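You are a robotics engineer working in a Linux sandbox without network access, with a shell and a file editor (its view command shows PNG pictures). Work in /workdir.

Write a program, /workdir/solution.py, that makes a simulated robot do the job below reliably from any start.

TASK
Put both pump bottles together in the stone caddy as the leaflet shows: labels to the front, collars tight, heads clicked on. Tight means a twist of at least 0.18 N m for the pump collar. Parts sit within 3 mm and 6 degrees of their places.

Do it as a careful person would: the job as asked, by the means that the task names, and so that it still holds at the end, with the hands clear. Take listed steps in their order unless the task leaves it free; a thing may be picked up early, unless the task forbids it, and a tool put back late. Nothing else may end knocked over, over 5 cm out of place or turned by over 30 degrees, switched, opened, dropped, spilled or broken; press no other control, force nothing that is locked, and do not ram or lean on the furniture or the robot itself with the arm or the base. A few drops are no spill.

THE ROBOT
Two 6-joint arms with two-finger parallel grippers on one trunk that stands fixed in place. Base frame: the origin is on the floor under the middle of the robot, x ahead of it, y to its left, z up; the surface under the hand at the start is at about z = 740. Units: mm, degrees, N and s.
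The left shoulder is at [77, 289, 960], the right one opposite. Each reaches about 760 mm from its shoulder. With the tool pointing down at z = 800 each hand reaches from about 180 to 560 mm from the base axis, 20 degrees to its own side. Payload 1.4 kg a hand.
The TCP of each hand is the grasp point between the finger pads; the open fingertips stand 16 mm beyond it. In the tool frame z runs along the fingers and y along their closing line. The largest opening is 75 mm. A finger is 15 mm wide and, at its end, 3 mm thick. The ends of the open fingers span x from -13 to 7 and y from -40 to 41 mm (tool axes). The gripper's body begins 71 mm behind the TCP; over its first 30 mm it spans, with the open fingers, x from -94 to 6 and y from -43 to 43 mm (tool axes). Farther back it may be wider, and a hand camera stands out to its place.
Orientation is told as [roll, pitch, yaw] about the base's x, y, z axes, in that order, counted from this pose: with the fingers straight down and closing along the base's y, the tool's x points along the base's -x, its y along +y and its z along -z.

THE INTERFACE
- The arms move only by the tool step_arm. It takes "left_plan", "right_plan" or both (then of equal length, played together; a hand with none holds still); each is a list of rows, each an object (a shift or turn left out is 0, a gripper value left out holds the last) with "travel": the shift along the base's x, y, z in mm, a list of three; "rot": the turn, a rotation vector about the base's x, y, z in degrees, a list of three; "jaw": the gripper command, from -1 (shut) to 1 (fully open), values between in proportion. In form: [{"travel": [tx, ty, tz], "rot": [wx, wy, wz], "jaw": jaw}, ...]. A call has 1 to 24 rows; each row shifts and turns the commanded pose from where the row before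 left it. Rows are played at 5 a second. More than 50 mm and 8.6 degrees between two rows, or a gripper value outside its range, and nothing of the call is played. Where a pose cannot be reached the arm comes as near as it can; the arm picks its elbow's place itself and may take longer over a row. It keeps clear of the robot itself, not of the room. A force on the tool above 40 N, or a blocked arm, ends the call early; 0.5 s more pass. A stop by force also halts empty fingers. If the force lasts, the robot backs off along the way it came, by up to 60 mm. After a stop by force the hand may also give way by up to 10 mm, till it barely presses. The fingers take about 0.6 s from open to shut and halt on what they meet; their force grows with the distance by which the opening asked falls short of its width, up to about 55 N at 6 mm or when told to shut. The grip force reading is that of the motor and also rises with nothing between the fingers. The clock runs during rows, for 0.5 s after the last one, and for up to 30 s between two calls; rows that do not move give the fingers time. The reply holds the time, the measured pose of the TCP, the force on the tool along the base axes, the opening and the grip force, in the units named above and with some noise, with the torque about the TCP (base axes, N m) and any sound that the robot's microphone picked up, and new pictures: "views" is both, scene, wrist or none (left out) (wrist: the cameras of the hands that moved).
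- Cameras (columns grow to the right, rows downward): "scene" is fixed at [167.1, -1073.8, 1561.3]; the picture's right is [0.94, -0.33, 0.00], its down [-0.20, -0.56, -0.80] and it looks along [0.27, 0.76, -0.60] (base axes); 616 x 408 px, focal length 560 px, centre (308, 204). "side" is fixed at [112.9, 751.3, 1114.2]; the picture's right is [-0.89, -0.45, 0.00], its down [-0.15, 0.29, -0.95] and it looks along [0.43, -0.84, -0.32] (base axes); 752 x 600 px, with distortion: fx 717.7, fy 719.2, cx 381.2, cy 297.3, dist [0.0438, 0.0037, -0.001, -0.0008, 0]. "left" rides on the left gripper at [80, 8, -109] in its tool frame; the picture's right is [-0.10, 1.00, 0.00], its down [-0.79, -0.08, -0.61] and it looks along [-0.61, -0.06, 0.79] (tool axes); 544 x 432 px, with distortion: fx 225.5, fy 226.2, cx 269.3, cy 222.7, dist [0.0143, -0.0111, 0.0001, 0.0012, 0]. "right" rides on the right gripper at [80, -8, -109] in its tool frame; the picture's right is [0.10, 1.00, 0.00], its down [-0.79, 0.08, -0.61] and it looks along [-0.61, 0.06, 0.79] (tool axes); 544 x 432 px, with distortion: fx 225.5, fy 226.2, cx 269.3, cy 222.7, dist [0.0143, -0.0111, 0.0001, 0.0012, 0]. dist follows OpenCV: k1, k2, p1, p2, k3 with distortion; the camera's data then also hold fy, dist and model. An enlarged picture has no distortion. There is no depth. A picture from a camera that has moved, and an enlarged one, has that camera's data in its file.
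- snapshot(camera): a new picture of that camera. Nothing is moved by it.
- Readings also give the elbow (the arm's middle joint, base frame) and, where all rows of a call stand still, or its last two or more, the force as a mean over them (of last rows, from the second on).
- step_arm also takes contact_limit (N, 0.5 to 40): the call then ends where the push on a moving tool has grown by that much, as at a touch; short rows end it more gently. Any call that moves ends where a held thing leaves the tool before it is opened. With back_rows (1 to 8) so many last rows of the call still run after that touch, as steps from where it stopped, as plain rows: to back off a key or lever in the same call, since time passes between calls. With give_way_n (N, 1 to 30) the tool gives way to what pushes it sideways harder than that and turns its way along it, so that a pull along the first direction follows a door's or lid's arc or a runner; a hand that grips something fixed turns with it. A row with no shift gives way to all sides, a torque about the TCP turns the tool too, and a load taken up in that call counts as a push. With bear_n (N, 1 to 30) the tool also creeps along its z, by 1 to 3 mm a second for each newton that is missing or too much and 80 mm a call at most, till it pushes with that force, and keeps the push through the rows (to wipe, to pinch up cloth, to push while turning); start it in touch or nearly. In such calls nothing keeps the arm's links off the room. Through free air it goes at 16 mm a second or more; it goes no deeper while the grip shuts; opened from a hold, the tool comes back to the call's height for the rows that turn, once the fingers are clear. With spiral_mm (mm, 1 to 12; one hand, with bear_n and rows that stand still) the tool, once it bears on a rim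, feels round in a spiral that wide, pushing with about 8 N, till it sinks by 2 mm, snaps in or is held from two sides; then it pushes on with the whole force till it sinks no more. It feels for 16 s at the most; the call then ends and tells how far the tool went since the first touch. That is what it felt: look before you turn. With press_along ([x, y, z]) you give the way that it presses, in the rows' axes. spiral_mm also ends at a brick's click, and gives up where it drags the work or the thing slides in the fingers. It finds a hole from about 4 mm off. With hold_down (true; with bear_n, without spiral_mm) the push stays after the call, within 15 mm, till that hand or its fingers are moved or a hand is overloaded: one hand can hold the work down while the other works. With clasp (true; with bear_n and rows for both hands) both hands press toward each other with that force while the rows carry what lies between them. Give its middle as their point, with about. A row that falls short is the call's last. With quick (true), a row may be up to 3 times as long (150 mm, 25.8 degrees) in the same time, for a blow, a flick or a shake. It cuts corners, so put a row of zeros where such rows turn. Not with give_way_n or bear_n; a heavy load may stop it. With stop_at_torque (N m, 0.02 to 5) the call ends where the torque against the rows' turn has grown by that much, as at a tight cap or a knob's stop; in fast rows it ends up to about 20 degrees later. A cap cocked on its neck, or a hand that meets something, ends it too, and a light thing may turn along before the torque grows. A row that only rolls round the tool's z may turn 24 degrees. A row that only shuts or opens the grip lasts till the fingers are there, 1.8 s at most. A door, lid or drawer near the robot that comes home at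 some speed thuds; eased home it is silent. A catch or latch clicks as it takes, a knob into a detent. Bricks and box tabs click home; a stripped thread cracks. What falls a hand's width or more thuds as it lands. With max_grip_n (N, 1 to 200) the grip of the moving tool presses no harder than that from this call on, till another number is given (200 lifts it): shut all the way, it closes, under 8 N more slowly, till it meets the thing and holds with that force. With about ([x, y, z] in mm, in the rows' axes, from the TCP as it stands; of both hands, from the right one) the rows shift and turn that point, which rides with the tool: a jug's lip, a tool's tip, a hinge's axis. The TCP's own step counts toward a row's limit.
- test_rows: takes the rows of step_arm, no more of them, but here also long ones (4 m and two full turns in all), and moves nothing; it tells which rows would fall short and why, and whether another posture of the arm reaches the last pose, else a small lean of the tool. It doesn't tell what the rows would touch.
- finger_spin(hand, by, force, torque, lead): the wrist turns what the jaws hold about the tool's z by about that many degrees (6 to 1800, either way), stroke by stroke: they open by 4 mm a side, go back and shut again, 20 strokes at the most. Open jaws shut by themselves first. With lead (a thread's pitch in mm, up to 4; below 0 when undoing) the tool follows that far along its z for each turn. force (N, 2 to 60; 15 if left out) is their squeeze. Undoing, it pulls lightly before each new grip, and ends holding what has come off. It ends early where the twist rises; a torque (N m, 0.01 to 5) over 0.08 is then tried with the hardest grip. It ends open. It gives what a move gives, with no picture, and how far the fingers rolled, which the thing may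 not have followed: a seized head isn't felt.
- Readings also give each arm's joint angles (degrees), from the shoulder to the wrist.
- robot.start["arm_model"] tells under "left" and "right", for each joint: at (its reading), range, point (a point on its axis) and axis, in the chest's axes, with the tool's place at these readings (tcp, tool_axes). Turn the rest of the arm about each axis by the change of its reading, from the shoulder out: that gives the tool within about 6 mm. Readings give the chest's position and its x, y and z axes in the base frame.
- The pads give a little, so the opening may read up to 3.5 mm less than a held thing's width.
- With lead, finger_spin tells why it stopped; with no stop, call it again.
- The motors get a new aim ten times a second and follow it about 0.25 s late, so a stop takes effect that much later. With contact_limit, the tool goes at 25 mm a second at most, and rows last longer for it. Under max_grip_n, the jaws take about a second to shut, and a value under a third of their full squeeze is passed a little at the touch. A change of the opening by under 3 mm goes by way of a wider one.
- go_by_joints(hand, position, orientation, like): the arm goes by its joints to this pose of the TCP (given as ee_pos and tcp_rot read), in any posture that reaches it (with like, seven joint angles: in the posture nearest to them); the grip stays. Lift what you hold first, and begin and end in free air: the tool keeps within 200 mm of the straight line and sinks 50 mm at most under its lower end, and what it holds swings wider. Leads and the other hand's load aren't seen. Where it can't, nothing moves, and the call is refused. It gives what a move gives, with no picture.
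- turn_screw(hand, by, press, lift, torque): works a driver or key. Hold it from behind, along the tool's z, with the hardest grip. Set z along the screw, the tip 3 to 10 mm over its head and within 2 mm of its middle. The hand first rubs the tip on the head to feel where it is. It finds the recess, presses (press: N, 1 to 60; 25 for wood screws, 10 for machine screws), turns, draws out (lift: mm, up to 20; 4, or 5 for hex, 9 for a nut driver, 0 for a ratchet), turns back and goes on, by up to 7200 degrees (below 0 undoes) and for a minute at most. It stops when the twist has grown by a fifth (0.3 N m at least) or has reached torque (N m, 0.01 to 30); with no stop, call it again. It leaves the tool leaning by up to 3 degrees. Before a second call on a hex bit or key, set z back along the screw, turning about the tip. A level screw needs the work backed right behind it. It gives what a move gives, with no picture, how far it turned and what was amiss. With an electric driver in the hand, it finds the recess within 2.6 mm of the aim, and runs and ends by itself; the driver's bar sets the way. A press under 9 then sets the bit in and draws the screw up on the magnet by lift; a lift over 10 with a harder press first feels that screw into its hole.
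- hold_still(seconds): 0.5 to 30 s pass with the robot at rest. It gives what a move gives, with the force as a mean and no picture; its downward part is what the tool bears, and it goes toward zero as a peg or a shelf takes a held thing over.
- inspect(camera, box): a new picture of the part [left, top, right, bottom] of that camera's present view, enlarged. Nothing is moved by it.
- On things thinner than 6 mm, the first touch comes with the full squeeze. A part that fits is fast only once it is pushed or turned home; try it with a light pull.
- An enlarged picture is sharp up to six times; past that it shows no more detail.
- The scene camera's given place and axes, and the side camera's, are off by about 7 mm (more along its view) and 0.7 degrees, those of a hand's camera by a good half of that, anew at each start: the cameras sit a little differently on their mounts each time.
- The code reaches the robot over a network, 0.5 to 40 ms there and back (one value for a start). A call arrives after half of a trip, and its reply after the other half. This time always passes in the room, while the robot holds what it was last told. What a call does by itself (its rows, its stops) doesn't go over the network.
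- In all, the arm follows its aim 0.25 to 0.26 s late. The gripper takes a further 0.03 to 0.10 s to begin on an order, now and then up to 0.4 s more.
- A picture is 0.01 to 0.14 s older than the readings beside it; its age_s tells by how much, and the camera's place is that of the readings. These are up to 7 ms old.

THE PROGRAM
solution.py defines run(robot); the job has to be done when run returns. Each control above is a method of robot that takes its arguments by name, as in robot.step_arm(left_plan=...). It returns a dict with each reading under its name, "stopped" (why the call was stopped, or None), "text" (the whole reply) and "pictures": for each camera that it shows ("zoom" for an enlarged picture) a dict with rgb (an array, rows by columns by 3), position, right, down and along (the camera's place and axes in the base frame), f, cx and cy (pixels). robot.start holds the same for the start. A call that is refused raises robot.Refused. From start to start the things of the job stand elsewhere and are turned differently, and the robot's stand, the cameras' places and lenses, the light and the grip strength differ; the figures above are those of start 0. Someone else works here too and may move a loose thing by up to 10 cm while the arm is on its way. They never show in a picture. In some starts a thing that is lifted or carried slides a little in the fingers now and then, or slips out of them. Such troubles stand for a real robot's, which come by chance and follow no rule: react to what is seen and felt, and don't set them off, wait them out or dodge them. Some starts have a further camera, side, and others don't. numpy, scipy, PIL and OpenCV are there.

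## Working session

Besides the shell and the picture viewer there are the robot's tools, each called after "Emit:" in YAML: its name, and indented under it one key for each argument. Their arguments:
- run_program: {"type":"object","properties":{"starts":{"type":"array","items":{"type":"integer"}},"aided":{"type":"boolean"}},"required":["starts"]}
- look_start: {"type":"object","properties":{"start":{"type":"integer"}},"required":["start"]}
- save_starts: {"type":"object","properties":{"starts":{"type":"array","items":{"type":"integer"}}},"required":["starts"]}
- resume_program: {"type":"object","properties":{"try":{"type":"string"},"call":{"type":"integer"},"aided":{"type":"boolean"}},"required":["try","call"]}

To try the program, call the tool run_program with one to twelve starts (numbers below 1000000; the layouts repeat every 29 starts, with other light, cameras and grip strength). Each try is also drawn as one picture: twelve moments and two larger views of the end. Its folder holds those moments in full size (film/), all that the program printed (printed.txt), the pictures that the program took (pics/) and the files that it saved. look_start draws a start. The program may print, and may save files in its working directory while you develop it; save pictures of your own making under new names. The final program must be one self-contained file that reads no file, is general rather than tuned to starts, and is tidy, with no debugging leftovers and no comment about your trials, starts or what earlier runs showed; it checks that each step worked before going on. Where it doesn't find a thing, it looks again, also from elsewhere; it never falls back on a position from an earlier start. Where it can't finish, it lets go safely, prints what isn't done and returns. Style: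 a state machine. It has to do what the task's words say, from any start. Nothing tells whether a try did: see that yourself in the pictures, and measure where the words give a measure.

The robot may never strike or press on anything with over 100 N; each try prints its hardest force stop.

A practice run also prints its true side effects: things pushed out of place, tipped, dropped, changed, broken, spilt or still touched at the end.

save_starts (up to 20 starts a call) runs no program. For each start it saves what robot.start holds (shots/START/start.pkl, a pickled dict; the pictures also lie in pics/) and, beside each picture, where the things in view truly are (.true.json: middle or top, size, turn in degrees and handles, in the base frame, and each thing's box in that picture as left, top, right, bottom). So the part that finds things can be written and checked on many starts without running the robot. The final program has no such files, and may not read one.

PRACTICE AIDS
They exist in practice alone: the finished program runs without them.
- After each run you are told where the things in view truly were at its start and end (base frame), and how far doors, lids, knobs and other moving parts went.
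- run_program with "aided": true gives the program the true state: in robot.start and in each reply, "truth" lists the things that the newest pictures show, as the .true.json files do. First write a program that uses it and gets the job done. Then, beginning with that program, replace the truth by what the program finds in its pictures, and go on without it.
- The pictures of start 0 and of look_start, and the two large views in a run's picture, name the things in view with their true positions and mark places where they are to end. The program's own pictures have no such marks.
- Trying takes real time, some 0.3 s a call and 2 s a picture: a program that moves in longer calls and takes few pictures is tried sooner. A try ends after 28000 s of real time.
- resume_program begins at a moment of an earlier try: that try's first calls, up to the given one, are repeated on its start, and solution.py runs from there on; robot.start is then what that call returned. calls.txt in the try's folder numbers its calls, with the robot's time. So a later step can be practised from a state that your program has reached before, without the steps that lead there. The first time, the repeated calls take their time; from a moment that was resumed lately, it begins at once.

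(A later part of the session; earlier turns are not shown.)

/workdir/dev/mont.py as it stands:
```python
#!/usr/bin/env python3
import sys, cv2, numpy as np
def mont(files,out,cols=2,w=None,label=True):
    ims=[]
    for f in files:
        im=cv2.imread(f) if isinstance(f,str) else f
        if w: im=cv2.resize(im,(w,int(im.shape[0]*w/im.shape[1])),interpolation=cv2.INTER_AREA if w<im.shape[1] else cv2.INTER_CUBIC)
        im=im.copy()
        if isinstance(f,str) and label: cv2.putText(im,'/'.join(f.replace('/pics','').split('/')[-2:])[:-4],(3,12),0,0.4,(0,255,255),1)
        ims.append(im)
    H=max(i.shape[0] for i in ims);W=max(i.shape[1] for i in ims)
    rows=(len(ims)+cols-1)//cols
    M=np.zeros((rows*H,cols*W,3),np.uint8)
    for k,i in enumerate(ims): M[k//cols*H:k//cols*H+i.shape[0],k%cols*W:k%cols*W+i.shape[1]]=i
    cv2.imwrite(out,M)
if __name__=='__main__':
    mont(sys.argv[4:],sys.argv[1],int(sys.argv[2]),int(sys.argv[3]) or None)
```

```bash
cd /workdir; df -h . /tmp | cat; mkdir -p src exp; cat > exp/base0.py <<'E'
import math, pickle, time
import numpy as np, cv2
from scipy.spatial.transform import Rotation
np.set_printoptions(precision=2,suppress=True,linewidth=200)
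def unit(v):
    v=np.asarray(v,float); return v/np.maximum(np.linalg.norm(v,axis=-1,keepdims=True),1e-12)
def rot(v): return Rotation.from_rotvec(np.asarray(v,float),degrees=True).as_matrix()
def rotvec(R): return Rotation.from_matrix(R).as_rotvec(degrees=True)
def pose(R,p):
    T=np.eye(4);T[:3,:3]=R;T[:3,3]=p;return T
inv=np.linalg.inv
DOWN=np.diag([-1.,1,-1])
BASE={'left':np.array([60,300,960.]),'right':np.array([60,-300,960.])}
LO=np.array([-148,-88,2,-88,-88,-118.]);HI=np.array([148,118,175,88,88,118.])
def fk(h,q):
    a=np.radians([q[1],q[1]+q[2]-13.76,q[1]+q[2]+q[3]]);L=np.array([264,252.24,74])
    Z=rot([0,0,q[0]]);R=Z@rot([0,q[1]+q[2]+q[3],0])@rot([q[4],0,0])@rot([0,0,q[5]])
    return pose(R,BASE[h]+Z@[20+L@np.sin(a),0,L@np.cos(a)]+R@[44,0,166.3])
def ik(h,T):
    R=T[:3,:3];w=T[:3,3]-R@[44,0,166.3]-BASE[h]
    az=np.degrees(np.arctan2(w[1],w[0]));M=rot([0,0,-az])@R
    a5=-np.degrees(np.arcsin(np.clip(M[1,2],-1,1)));ph=np.arctan2(M[0,2],M[2,2])%(2*np.pi);a6=np.degrees(np.arctan2(M[1,0],M[1,1]))
    r=np.hypot(w[0],w[1])-20-74*np.sin(ph);z=w[2]-74*np.cos(ph)
    c=(r*r+z*z-264**2-252.24**2)/(2*264*252.24)
    if abs(c)>1: return None
    e=np.arccos(c);a2=np.degrees(np.arctan2(r,z)-np.arctan2(252.24*np.sin(e),264+252.24*c));a3=np.degrees(e)+13.76
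    return np.array([az,a2,a3,np.degrees(ph)-a2-a3,a5,a6])
def ok(q,m=3): return q is not None and (q>LO+m).all() and (q<HI-m).all()
def joints(r,h):
    j=r[h+'_joint angles'];s=1 if h=='right' else -1
    return np.array([s*j[0],j[1],j[3],j[4],s*(j[5]-90),s*j[6]])
def read(r,h): return pose(Rotation.from_euler('xyz',r[h+'_tcp_rot'],degrees=True).as_matrix()@DOWN,r[h+'_ee_pos'])
def campose(p): return pose(Rotation.from_matrix(np.c_[p['right'],p['down'],p['along']]).as_matrix(),p['position'])
class Rig:
    def __init__(s,robot):
        s.robot=robot;s.r=robot.start;s.cmd={h:read(s.r,h) for h in BASE};s.log=[]
        s.mount={h:inv(s.cmd[h])@campose(s.r['pictures'][h]) for h in BASE};s.K=s.r['pictures']['left']
    def go(s,h,T,jaw=None,**kw):
        q0=ik(h,s.cmd[h]);q1=ik(h,T);n=1
        while True:
            P=[s.cmd[h]]+[fk(h,q0+(q1-q0)*k/n) for k in range(1,n+1)]
            rows=[{'travel':list(map(float,b[:3,3]-a[:3,3])),'rot':list(map(float,rotvec(b[:3,:3]@a[:3,:3].T)))} for a,b in zip(P,P[1:])]
            if all(np.linalg.norm(r['travel'])<45 and np.linalg.norm(r['rot'])<8.4 for r in rows):break
            n+=1
        rows.append({} if jaw is None else {'jaw':jaw})
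        for i in range(0,len(rows),24): s.r=s.robot.step_arm(**{h+'_plan':rows[i:i+24]},**kw)
        s.cmd[h]=P[-1]
        if s.r['stopped']: print('STOP',s.r['stopped'])
    def zoom(s,h,c,rad,tag):
        C=read(s.r,h)@s.mount[h];p=(inv(C)@np.r_[c,1])[:3];K=s.K
        u=K['f']*p[0]/p[2]+K['cx'];v=K['f']*p[1]/p[2]+K['cy'];d=max(K['f']*rad/p[2],36)
        box=[int(max(0,u-d*1.26)),int(max(0,v-d)),int(min(544,u+d*1.26)),int(min(432,v+d))]
        r=s.robot.inspect(camera=h,box=box)
        s.keep(h,r['pictures']['zoom'],tag,box=box)
    def keep(s,h,pic,tag,**kw):
        pic=dict(pic);pic['rgb']=cv2.imencode('.png',pic['rgb'])[1]
        s.log.append(dict(h=h,tag=tag,pic=pic,r={k:v for k,v in s.r.items() if k not in('pictures','text')},**kw))
    def snap(s,h,tag): s.keep(h,s.robot.snapshot(camera=h)['pictures'][h],tag)
    def save(s): pickle.dump(dict(log=s.log,truth=s.robot.start.get('truth')),open('log.pkl','wb'))
E
cat > exp/e1.py <<'E'
def run(robot):
    g=Rig(robot);tr=robot.start['truth'];rng=np.random.default_rng(1)
    cad=[t for t in tr if 'caddy' in t['name']][0];c=np.array(cad['centre'])
    park={h:fk(h,[50*s,10,90,80,0,0]) for h,s in(('left',1),('right',-1))}
    for h in BASE: g.go(h,park[h])
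    for h in BASE:
        P=[]
        while len(P)<45:
            t=rng.normal(0,18,3);t[2]=0
            R=rot(t)@rot([0,0,rng.uniform(-180,180)])@DOWN
            d=R@g.mount[h][:3,:3]@unit([rng.uniform(-.7,.7),rng.uniform(-.65,-.4),1])
            cp=c-d*rng.uniform(230,420)
            T=pose(R,cp-R@g.mount[h][:3,3]);q=ik(h,T)
            W=T[:3,3]-R@[94,0,71]
            if ok(q) and T[2,3]>900 and cp[2]>930 and max(T[0,3],cp[0],W[0])<620 and T[0,3]>250 and np.linalg.norm(t)<45: P.append((q,T))
        while P:
            q=ik(h,g.cmd[h]);P.sort(key=lambda a:np.abs(a[0]-q).max());_,T=P.pop(0)
            g.go(h,T);g.snap(h,'wide');g.zoom(h,c,115,'caddy')
        g.go(h,park[h])
    g.save()
E
cat exp/base0.py exp/e1.py > solution.py
```

```text
Filesystem      Size  Used Avail Use% Mounted on
/dev/vda        252G  1.5G   80G   2% /
/dev/vda        252G  1.5G   80G   2% /
```

Emit:
run_program:
  starts: [0,5,9,10]
  aided: true

```text
start 0: the program ran to its end; ended at 158 s after 274 calls; force stops 0; side effects: none; picture: runs/004_start0/film.png
truly, at the start (base frame, mm): stone caddy middle [503.0, -45.0, 756.0], turned -111.0 degrees; hand wash bottle middle [620.0, 161.0, 794.0], turned -94.0 degrees; pump barrel middle [330.0, -395.0, 751.0], turned -19.0 degrees; pump spring middle [547.0, -380.0, 753.0], turned 36.0 degrees; pump piston middle [497.0, -222.0, 764.0], turned 51.0 degrees; dish soap bottle middle [575.0, 246.0, 794.0], turned -108.0 degrees; pump barrel middle [344.0, -174.0, 752.0], turned 158.0 degrees; pump spring middle [696.0, -201.0, 753.0], turned -99.0 degrees; pump piston middle [694.0, -71.0, 764.0], turned 157.0 degrees; pump collar middle [323.0, 46.0, 755.0], turned -71.0 degrees; pump head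 middle [487.0, 177.0, 752.0], turned 162.0 degrees; pump collar middle [380.0, 134.0, 755.0], turned -58.0 degrees; pump head middle [388.0, 331.0, 752.0], turned -85.0 degrees; pump stand middle [572.0, -265.0, 778.0], turned -90.0 degrees
truly, at the end (base frame, mm): stone caddy middle [503.0, -45.0, 756.0], turned -111.0 degrees; hand wash bottle middle [620.0, 161.0, 794.0], turned -94.0 degrees; pump barrel middle [330.0, -395.0, 751.0], turned -19.0 degrees; pump spring middle [547.0, -380.0, 753.0], turned 36.0 degrees; pump piston middle [497.0, -222.0, 764.0], turned 51.0 degrees; dish soap bottle middle [575.0, 246.0, 794.0], turned -108.0 degrees; pump barrel middle [344.0, -174.0, 752.0], turned 158.0 degrees; pump spring middle [696.0, -201.0, 753.0], turned -99.0 degrees; pump piston middle [694.0, -71.0, 764.0], turned 157.0 degrees; pump collar middle [323.0, 46.0, 755.0], turned -71.0 degrees; pump head middle [487.0, 177.0, 752.0], turned 162.0 degrees; pump collar middle [380.0, 134.0, 755.0], turned -58.0 degrees; pump head middle [388.0, 331.0, 752.0], turned -85.0 degrees

start 5: the program ran to its end; ended at 160 s after 274 calls; force stops 0; side effects: none; picture: runs/004_start5/film.png
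truly, at the start (base frame, mm): stone caddy middle [550.0, -92.0, 756.0], turned -70.0 degrees; hand wash bottle middle [492.0, 79.0, 794.0], turned 7.0 degrees; pump barrel middle [608.0, -444.0, 752.0], turned 49.0 degrees; pump spring middle [481.0, -345.0, 753.0], turned 129.0 degrees; pump piston middle [408.0, -219.0, 764.0], turned -96.0 degrees; dish soap bottle middle [668.0, 198.0, 794.0], turned 111.0 degrees; pump barrel middle [407.0, -159.0, 752.0], turned 117.0 degrees; pump spring middle [662.0, -137.0, 753.0], turned 104.0 degrees; pump piston middle [365.0, -402.0, 764.0], turned 44.0 degrees; pump collar middle [381.0, -43.0, 755.0], turned 155.0 degrees; pump head middle [494.0, 185.0, 752.0], turned -60.0 degrees; pump collar middle [412.0, 124.0, 755.0], turned 112.0 degrees; pump head middle [447.0, 315.0, 752.0], turned -112.0 degrees; pump stand middle [622.0, -315.0, 778.0], turned -90.0 degrees
truly, at the end (base frame, mm): stone caddy middle [550.0, -92.0, 756.0], turned -70.0 degrees; hand wash bottle middle [492.0, 79.0, 794.0], turned 7.0 degrees; pump barrel middle [608.0, -444.0, 752.0], turned 49.0 degrees; pump spring middle [481.0, -345.0, 753.0], turned 129.0 degrees; pump piston middle [408.0, -219.0, 764.0], turned -96.0 degrees; dish soap bottle middle [668.0, 198.0, 794.0], turned 111.0 degrees; pump barrel middle [407.0, -159.0, 752.0], turned 117.0 degrees; pump spring middle [662.0, -137.0, 753.0], turned 104.0 degrees; pump piston middle [365.0, -402.0, 764.0], turned 44.0 degrees; pump collar middle [381.0, -43.0, 755.0], turned 155.0 degrees; pump head middle [494.0, 185.0, 752.0], turned -60.0 degrees; pump collar middle [412.0, 124.0, 755.0], turned 112.0 degrees; pump head middle [447.0, 315.0, 752.0], turned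 -112.0 degrees

start 9: the program ran to its end; ended at 172 s after 274 calls; force stops 0; side effects: none; picture: runs/004_start9/film.png
truly, at the start (base frame, mm): stone caddy middle [514.0, -137.0, 756.0], turned -94.0 degrees; hand wash bottle middle [650.0, 68.0, 794.0], turned -49.0 degrees; pump barrel middle [505.0, -426.0, 752.0], turned -121.0 degrees; pump spring middle [363.0, -125.0, 753.0], turned 5.0 degrees; pump piston middle [628.0, -188.0, 764.0], turned -141.0 degrees; dish soap bottle middle [555.0, 156.0, 794.0], turned -70.0 degrees; pump barrel middle [369.0, -391.0, 751.0], turned 18.0 degrees; pump spring middle [599.0, -109.0, 753.0], turned -177.0 degrees; pump piston middle [412.0, -158.0, 764.0], turned -42.0 degrees; pump collar middle [401.0, 7.0, 755.0], turned -54.0 degrees; pump head middle [474.0, 189.0, 752.0], turned -157.0 degrees; pump collar middle [440.0, 105.0, 755.0], turned -50.0 degrees; pump head middle [579.0, 287.0, 752.0], turned -84.0 degrees; pump stand middle [622.0, -365.0, 778.0], turned -90.0 degrees
truly, at the end (base frame, mm): stone caddy middle [514.0, -137.0, 756.0], turned -94.0 degrees; hand wash bottle middle [650.0, 68.0, 794.0], turned -49.0 degrees; pump barrel middle [505.0, -426.0, 752.0], turned -121.0 degrees; pump spring middle [363.0, -125.0, 753.0], turned 5.0 degrees; pump piston middle [628.0, -188.0, 764.0], turned -141.0 degrees; dish soap bottle middle [555.0, 156.0, 794.0], turned -70.0 degrees; pump barrel middle [369.0, -391.0, 751.0], turned 18.0 degrees; pump spring middle [599.0, -109.0, 753.0], turned -177.0 degrees; pump piston middle [412.0, -158.0, 764.0], turned -42.0 degrees; pump collar middle [401.0, 7.0, 755.0], turned -54.0 degrees; pump head middle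 [474.0, 189.0, 752.0], turned -157.0 degrees; pump collar middle [440.0, 105.0, 755.0], turned -50.0 degrees; pump head middle [579.0, 287.0, 752.0], turned -84.0 degrees

start 10: the program ran to its end; ended at 163 s after 275 calls; force stops 0; side effects: none; picture: runs/004_start10/film.png
truly, at the start (base frame, mm): stone caddy middle [575.0, 15.0, 756.0], turned -134.0 degrees; hand wash bottle middle [565.0, 234.0, 794.0], turned -48.0 degrees; pump barrel middle [455.0, -316.0, 752.0], turned 52.0 degrees; pump spring middle [704.0, -122.0, 753.0], turned -64.0 degrees; pump piston middle [401.0, -193.0, 764.0], turned -54.0 degrees; dish soap bottle middle [676.0, 285.0, 794.0], turned 69.0 degrees; pump barrel middle [472.0, -191.0, 752.0], turned 24.0 degrees; pump spring middle [357.0, -348.0, 753.0], turned -28.0 degrees; pump piston middle [414.0, -90.0, 764.0], turned 71.0 degrees; pump collar middle [406.0, 48.0, 755.0], turned 27.0 degrees; pump head middle [453.0, 324.0, 752.0], turned -7.0 degrees; pump collar middle [424.0, 156.0, 755.0], turned -61.0 degrees; pump head middle [588.0, 327.0, 752.0], turned 133.0 degrees; pump stand middle [622.0, -215.0, 778.0], turned -90.0 degrees
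truly, at the end (base frame, mm): stone caddy middle [575.0, 15.0, 756.0], turned -134.0 degrees; hand wash bottle middle [565.0, 234.0, 794.0], turned -48.0 degrees; pump barrel middle [455.0, -316.0, 752.0], turned 52.0 degrees; pump spring middle [704.0, -122.0, 753.0], turned -64.0 degrees; pump piston middle [401.0, -193.0, 764.0], turned -54.0 degrees; dish soap bottle middle [676.0, 285.0, 794.0], turned 69.0 degrees; pump barrel middle [472.0, -191.0, 752.0], turned 24.0 degrees; pump spring middle [357.0, -348.0, 753.0], turned -28.0 degrees; pump piston middle [414.0, -90.0, 764.0], turned 71.0 degrees; pump collar middle [406.0, 48.0, 755.0], turned 27.0 degrees; pump head middle [453.0, 324.0, 752.0], turned -7.0 degrees; pump collar middle [424.0, 156.0, 755.0], turned -61.0 degrees; pump head middle [588.0, 327.0, 752.0], turned 133.0 degrees
```

```bash
cd /workdir; ls -l --time-style=full-iso runs/*/solution.py runs/*/log.pkl
```

```text
-rw-r--r-- 1 agent agent      755 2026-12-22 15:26:01.095454827 +0000 runs/001_start0/solution.py
-rw-r--r-- 1 agent agent     1285 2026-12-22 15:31:21.386166546 +0000 runs/003_start0/solution.py
-rw-r--r-- 1 agent agent 51421629 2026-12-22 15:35:50.447711059 +0000 runs/004_start0/log.pkl
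-rw-r--r-- 1 agent agent     4559 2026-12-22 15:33:21.244339355 +0000 runs/004_start0/solution.py
-rw-r--r-- 1 agent agent 52298889 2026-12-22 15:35:51.127711087 +0000 runs/004_start10/log.pkl
-rw-r--r-- 1 agent agent     4559 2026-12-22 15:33:19.498619287 +0000 runs/004_start10/solution.py
-rw-r--r-- 1 agent agent 55936013 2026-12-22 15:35:51.459711101 +0000 runs/004_start5/log.pkl
-rw-r--r-- 1 agent agent     4559 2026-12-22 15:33:20.645429227 +0000 runs/004_start5/solution.py
-rw-r--r-- 1 agent agent 52243663 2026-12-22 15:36:00.327711475 +0000 runs/004_start9/log.pkl
-rw-r--r-- 1 agent agent     4559 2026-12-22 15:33:22.217915162 +0000 runs/004_start9/solution.py
```

```bash
cd /workdir; cat > exp/e2.py <<'E'
def run(robot):
    g=Rig(robot);tr=robot.start['truth'];rng=np.random.default_rng(1)
    park={h:fk(h,[50*s,10,90,80,0,0]) for h,s in(('left',1),('right',-1))}
    for h in BASE: g.go(h,park[h])
    for h in BASE:
        P=[]
        for i,t in enumerate(tr):
            c=np.array(t['centre'])
            if (c[1]>0)!=(h=='left'): continue
            for el in (22,35,50,65,80,88):
                best=None
                for k in range(1500):
                    a=rng.uniform(-np.pi,np.pi);e=np.radians(el);d=np.array([np.cos(a)*np.cos(e),np.sin(a)*np.cos(e),-np.sin(e)])
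                    dt=g.mount[h][:3,:3]@unit([rng.uniform(-.3,.3),rng.uniform(-.6,-.3),1])
                    ax=np.cross(dt,d);R=rot(d*rng.uniform(0,360))@rot(unit(ax)*np.degrees(np.arccos(dt@d)))
                    dist=rng.uniform(170,500)
                    if best and dist>best[0]: continue
                    cp=c-d*dist
                    T=pose(R,cp-R@g.mount[h][:3,3])
                    W=T[:3,3]-R@[94,0,71]
                    if not(T[2,3]>880 and cp[2]>885 and W[2]>900 and max(T[0,3],cp[0],W[0])<660 and T[0,3]>250 and R[2,2]<-.5): continue
                    q=ik(h,T)
                    if ok(q): best=(dist,q,T)
                if best: P.append((best[1],best[2],i,el))
        while P:
            q=ik(h,g.cmd[h]);P.sort(key=lambda a:np.abs(a[0]-q).max());_,T,i,el=P.pop(0)
            g.go(h,T);g.snap(h,('wide',i,el));g.zoom(h,np.array(tr[i]['centre']),np.linalg.norm(tr[i]['size'])/2+15,('zoom',i,el))
        g.go(h,park[h])
    # the hands look at each other
    for yaw in (-90,-45,0,45,90):
        g.go('left',pose(rot([0,0,-75])@rot([0,-45,0])@DOWN,[400,120,1020]))
        g.go('right',pose(rot([0,0,yaw+20])@DOWN,[420,-130,920]),jaw=1)
        g.snap('left',('hand',yaw));g.zoom('left',[420,-130,1010],150,('handz',yaw))
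    g.save()
E
cat exp/base0.py exp/e2.py > solution.py
```

```text
(no output)
```

Emit:
run_program:
  starts: [0]
  aided: true

```text
start 0: the program ran to its end; ended at 189 s after 261 calls; force stops 0; side effects: none; picture: runs/005_start0/film.png
truly, at the start (base frame, mm): stone caddy middle [503.0, -45.0, 756.0], turned -111.0 degrees; hand wash bottle middle [620.0, 161.0, 794.0], turned -94.0 degrees; pump barrel middle [330.0, -395.0, 751.0], turned -19.0 degrees; pump spring middle [547.0, -380.0, 753.0], turned 36.0 degrees; pump piston middle [497.0, -222.0, 764.0], turned 51.0 degrees; dish soap bottle middle [575.0, 246.0, 794.0], turned -108.0 degrees; pump barrel middle [344.0, -174.0, 752.0], turned 158.0 degrees; pump spring middle [696.0, -201.0, 753.0], turned -99.0 degrees; pump piston middle [694.0, -71.0, 764.0], turned 157.0 degrees; pump collar middle [323.0, 46.0, 755.0], turned -71.0 degrees; pump head middle [487.0, 177.0, 752.0], turned 162.0 degrees; pump collar middle [380.0, 134.0, 755.0], turned -58.0 degrees; pump head middle [388.0, 331.0, 752.0], turned -85.0 degrees; pump stand middle [572.0, -265.0, 778.0], turned -90.0 degrees
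truly, at the end (base frame, mm): stone caddy middle [503.0, -45.0, 756.0], turned -111.0 degrees; hand wash bottle middle [620.0, 161.0, 794.0], turned -94.0 degrees; pump barrel middle [330.0, -395.0, 751.0], turned -19.0 degrees; pump spring middle [547.0, -380.0, 753.0], turned 36.0 degrees; pump piston middle [497.0, -222.0, 764.0], turned 51.0 degrees; dish soap bottle middle [586.0, 230.0, 794.0], turned -134.0 degrees; pump barrel middle [344.0, -174.0, 752.0], turned 158.0 degrees; pump spring middle [696.0, -201.0, 753.0], turned -99.0 degrees; pump piston middle [694.0, -71.0, 764.0], turned 157.0 degrees; pump collar middle [323.0, 46.0, 755.0], turned -71.0 degrees; pump head middle [487.0, 177.0, 752.0], turned 162.0 degrees; pump collar middle [380.0, 134.0, 755.0], turned -58.0 degrees; pump head middle [388.0, 331.0, 752.0], turned -85.0 degrees; pump stand middle [572.0, -265.0, 778.0], turned -90.0 degrees
```

```bash
cd /workdir; cat > dev/lg.py <<'E'
import pickle,cv2,numpy as np,sys
sys.path.insert(0,'/workdir/dev');sys.path.insert(0,'/workdir/exp')
from mont import mont
def load(run):
    L=pickle.load(open(f'/workdir/runs/{run}/log.pkl','rb'));return L['log'],L['truth']
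def pic(e):
    p=dict(e['pic']);p['rgb']=cv2.imdecode(p['rgb'],1);return p
def bgr(e): return pic(e)['rgb'][...,::-1].copy()
E
python3 - <<'E'
import sys;sys.path.insert(0,'dev')
from lg import *
L,tr=load('005_start0')
print([(i,t['name'][:10],[e['tag'][2] for e in L if e['tag'][0]=='zoom' and e['tag'][1]==i]) for i,t in enumerate(tr)])
mont([bgr(e) for e in L if e['tag'][0]=='handz']+[bgr(e) for e in L if e['tag'][0]=='hand'][2:3],'tmp/a.png',3)
E
```

```text
[(0, 'stone cadd', [35, 80, 22, 65, 50, 88]), (1, 'hand wash ', [35, 65, 22, 50, 88, 80]), (2, 'pump barre', [88, 80, 65, 50, 35]), (3, 'pump sprin', [65, 35, 80, 50, 22, 88]), (4, 'pump pisto', [80, 35, 50, 65, 88, 22]), (5, 'dish soap ', [50, 35, 88, 80, 22, 65]), (6, 'pump barre', [80, 35, 50, 65, 88, 22]), (7, 'pump sprin', [35, 50, 22, 65]), (8, 'pump pisto', [35, 22, 50, 65]), (9, 'pump colla', [65, 80, 35, 50, 88, 22]), (10, 'pump head', [80, 65, 88, 50, 35, 22]), (11, 'pump colla', [65, 80, 50, 88, 35, 22]), (12, 'pump head', [65, 80, 88, 50, 35, 22]), (13, 'pump stand', [50, 35, 22, 80, 88, 65])]
```

View /workdir/tmp/a.png

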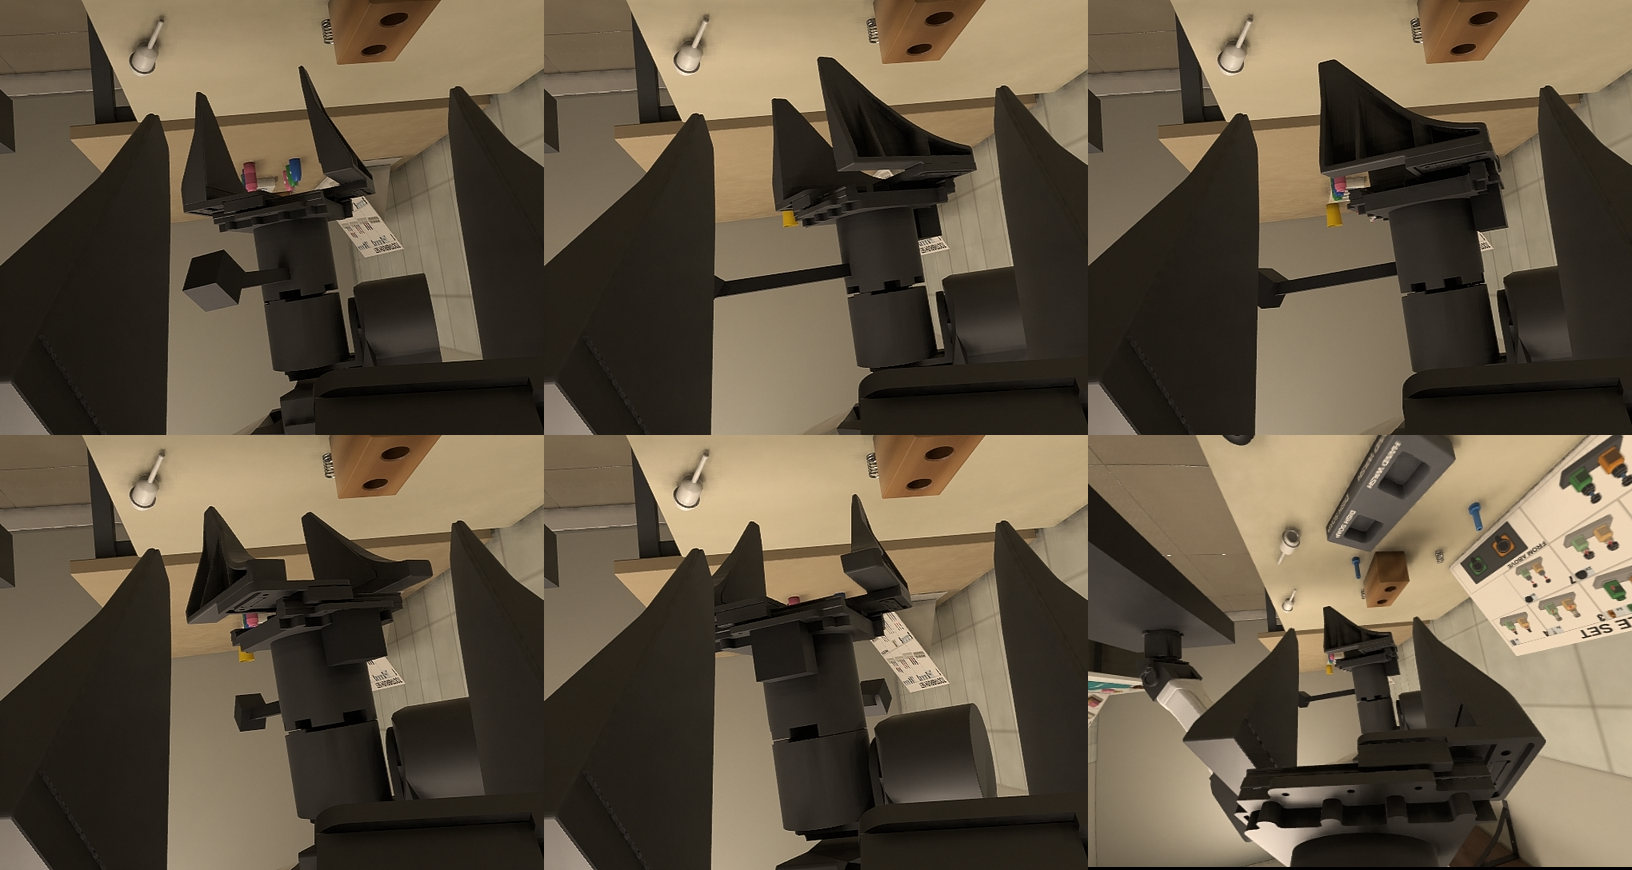

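```bash
cd /workdir; python3 - <<'E'
import sys;sys.path.insert(0,'dev')
from lg import *
L,tr=load('005_start0')
Z={e['tag'][1:]:e for e in L if e['tag'][0]=='zoom'}
mont([bgr(Z[k]) for k in [(0,88),(0,50),(1,88),(1,50),(5,65),(6,88),(3,50),(4,50),(9,50),(9,88),(12,88),(12,50)]],'tmp/a.png',3)
E
```

```text
(no output)
```

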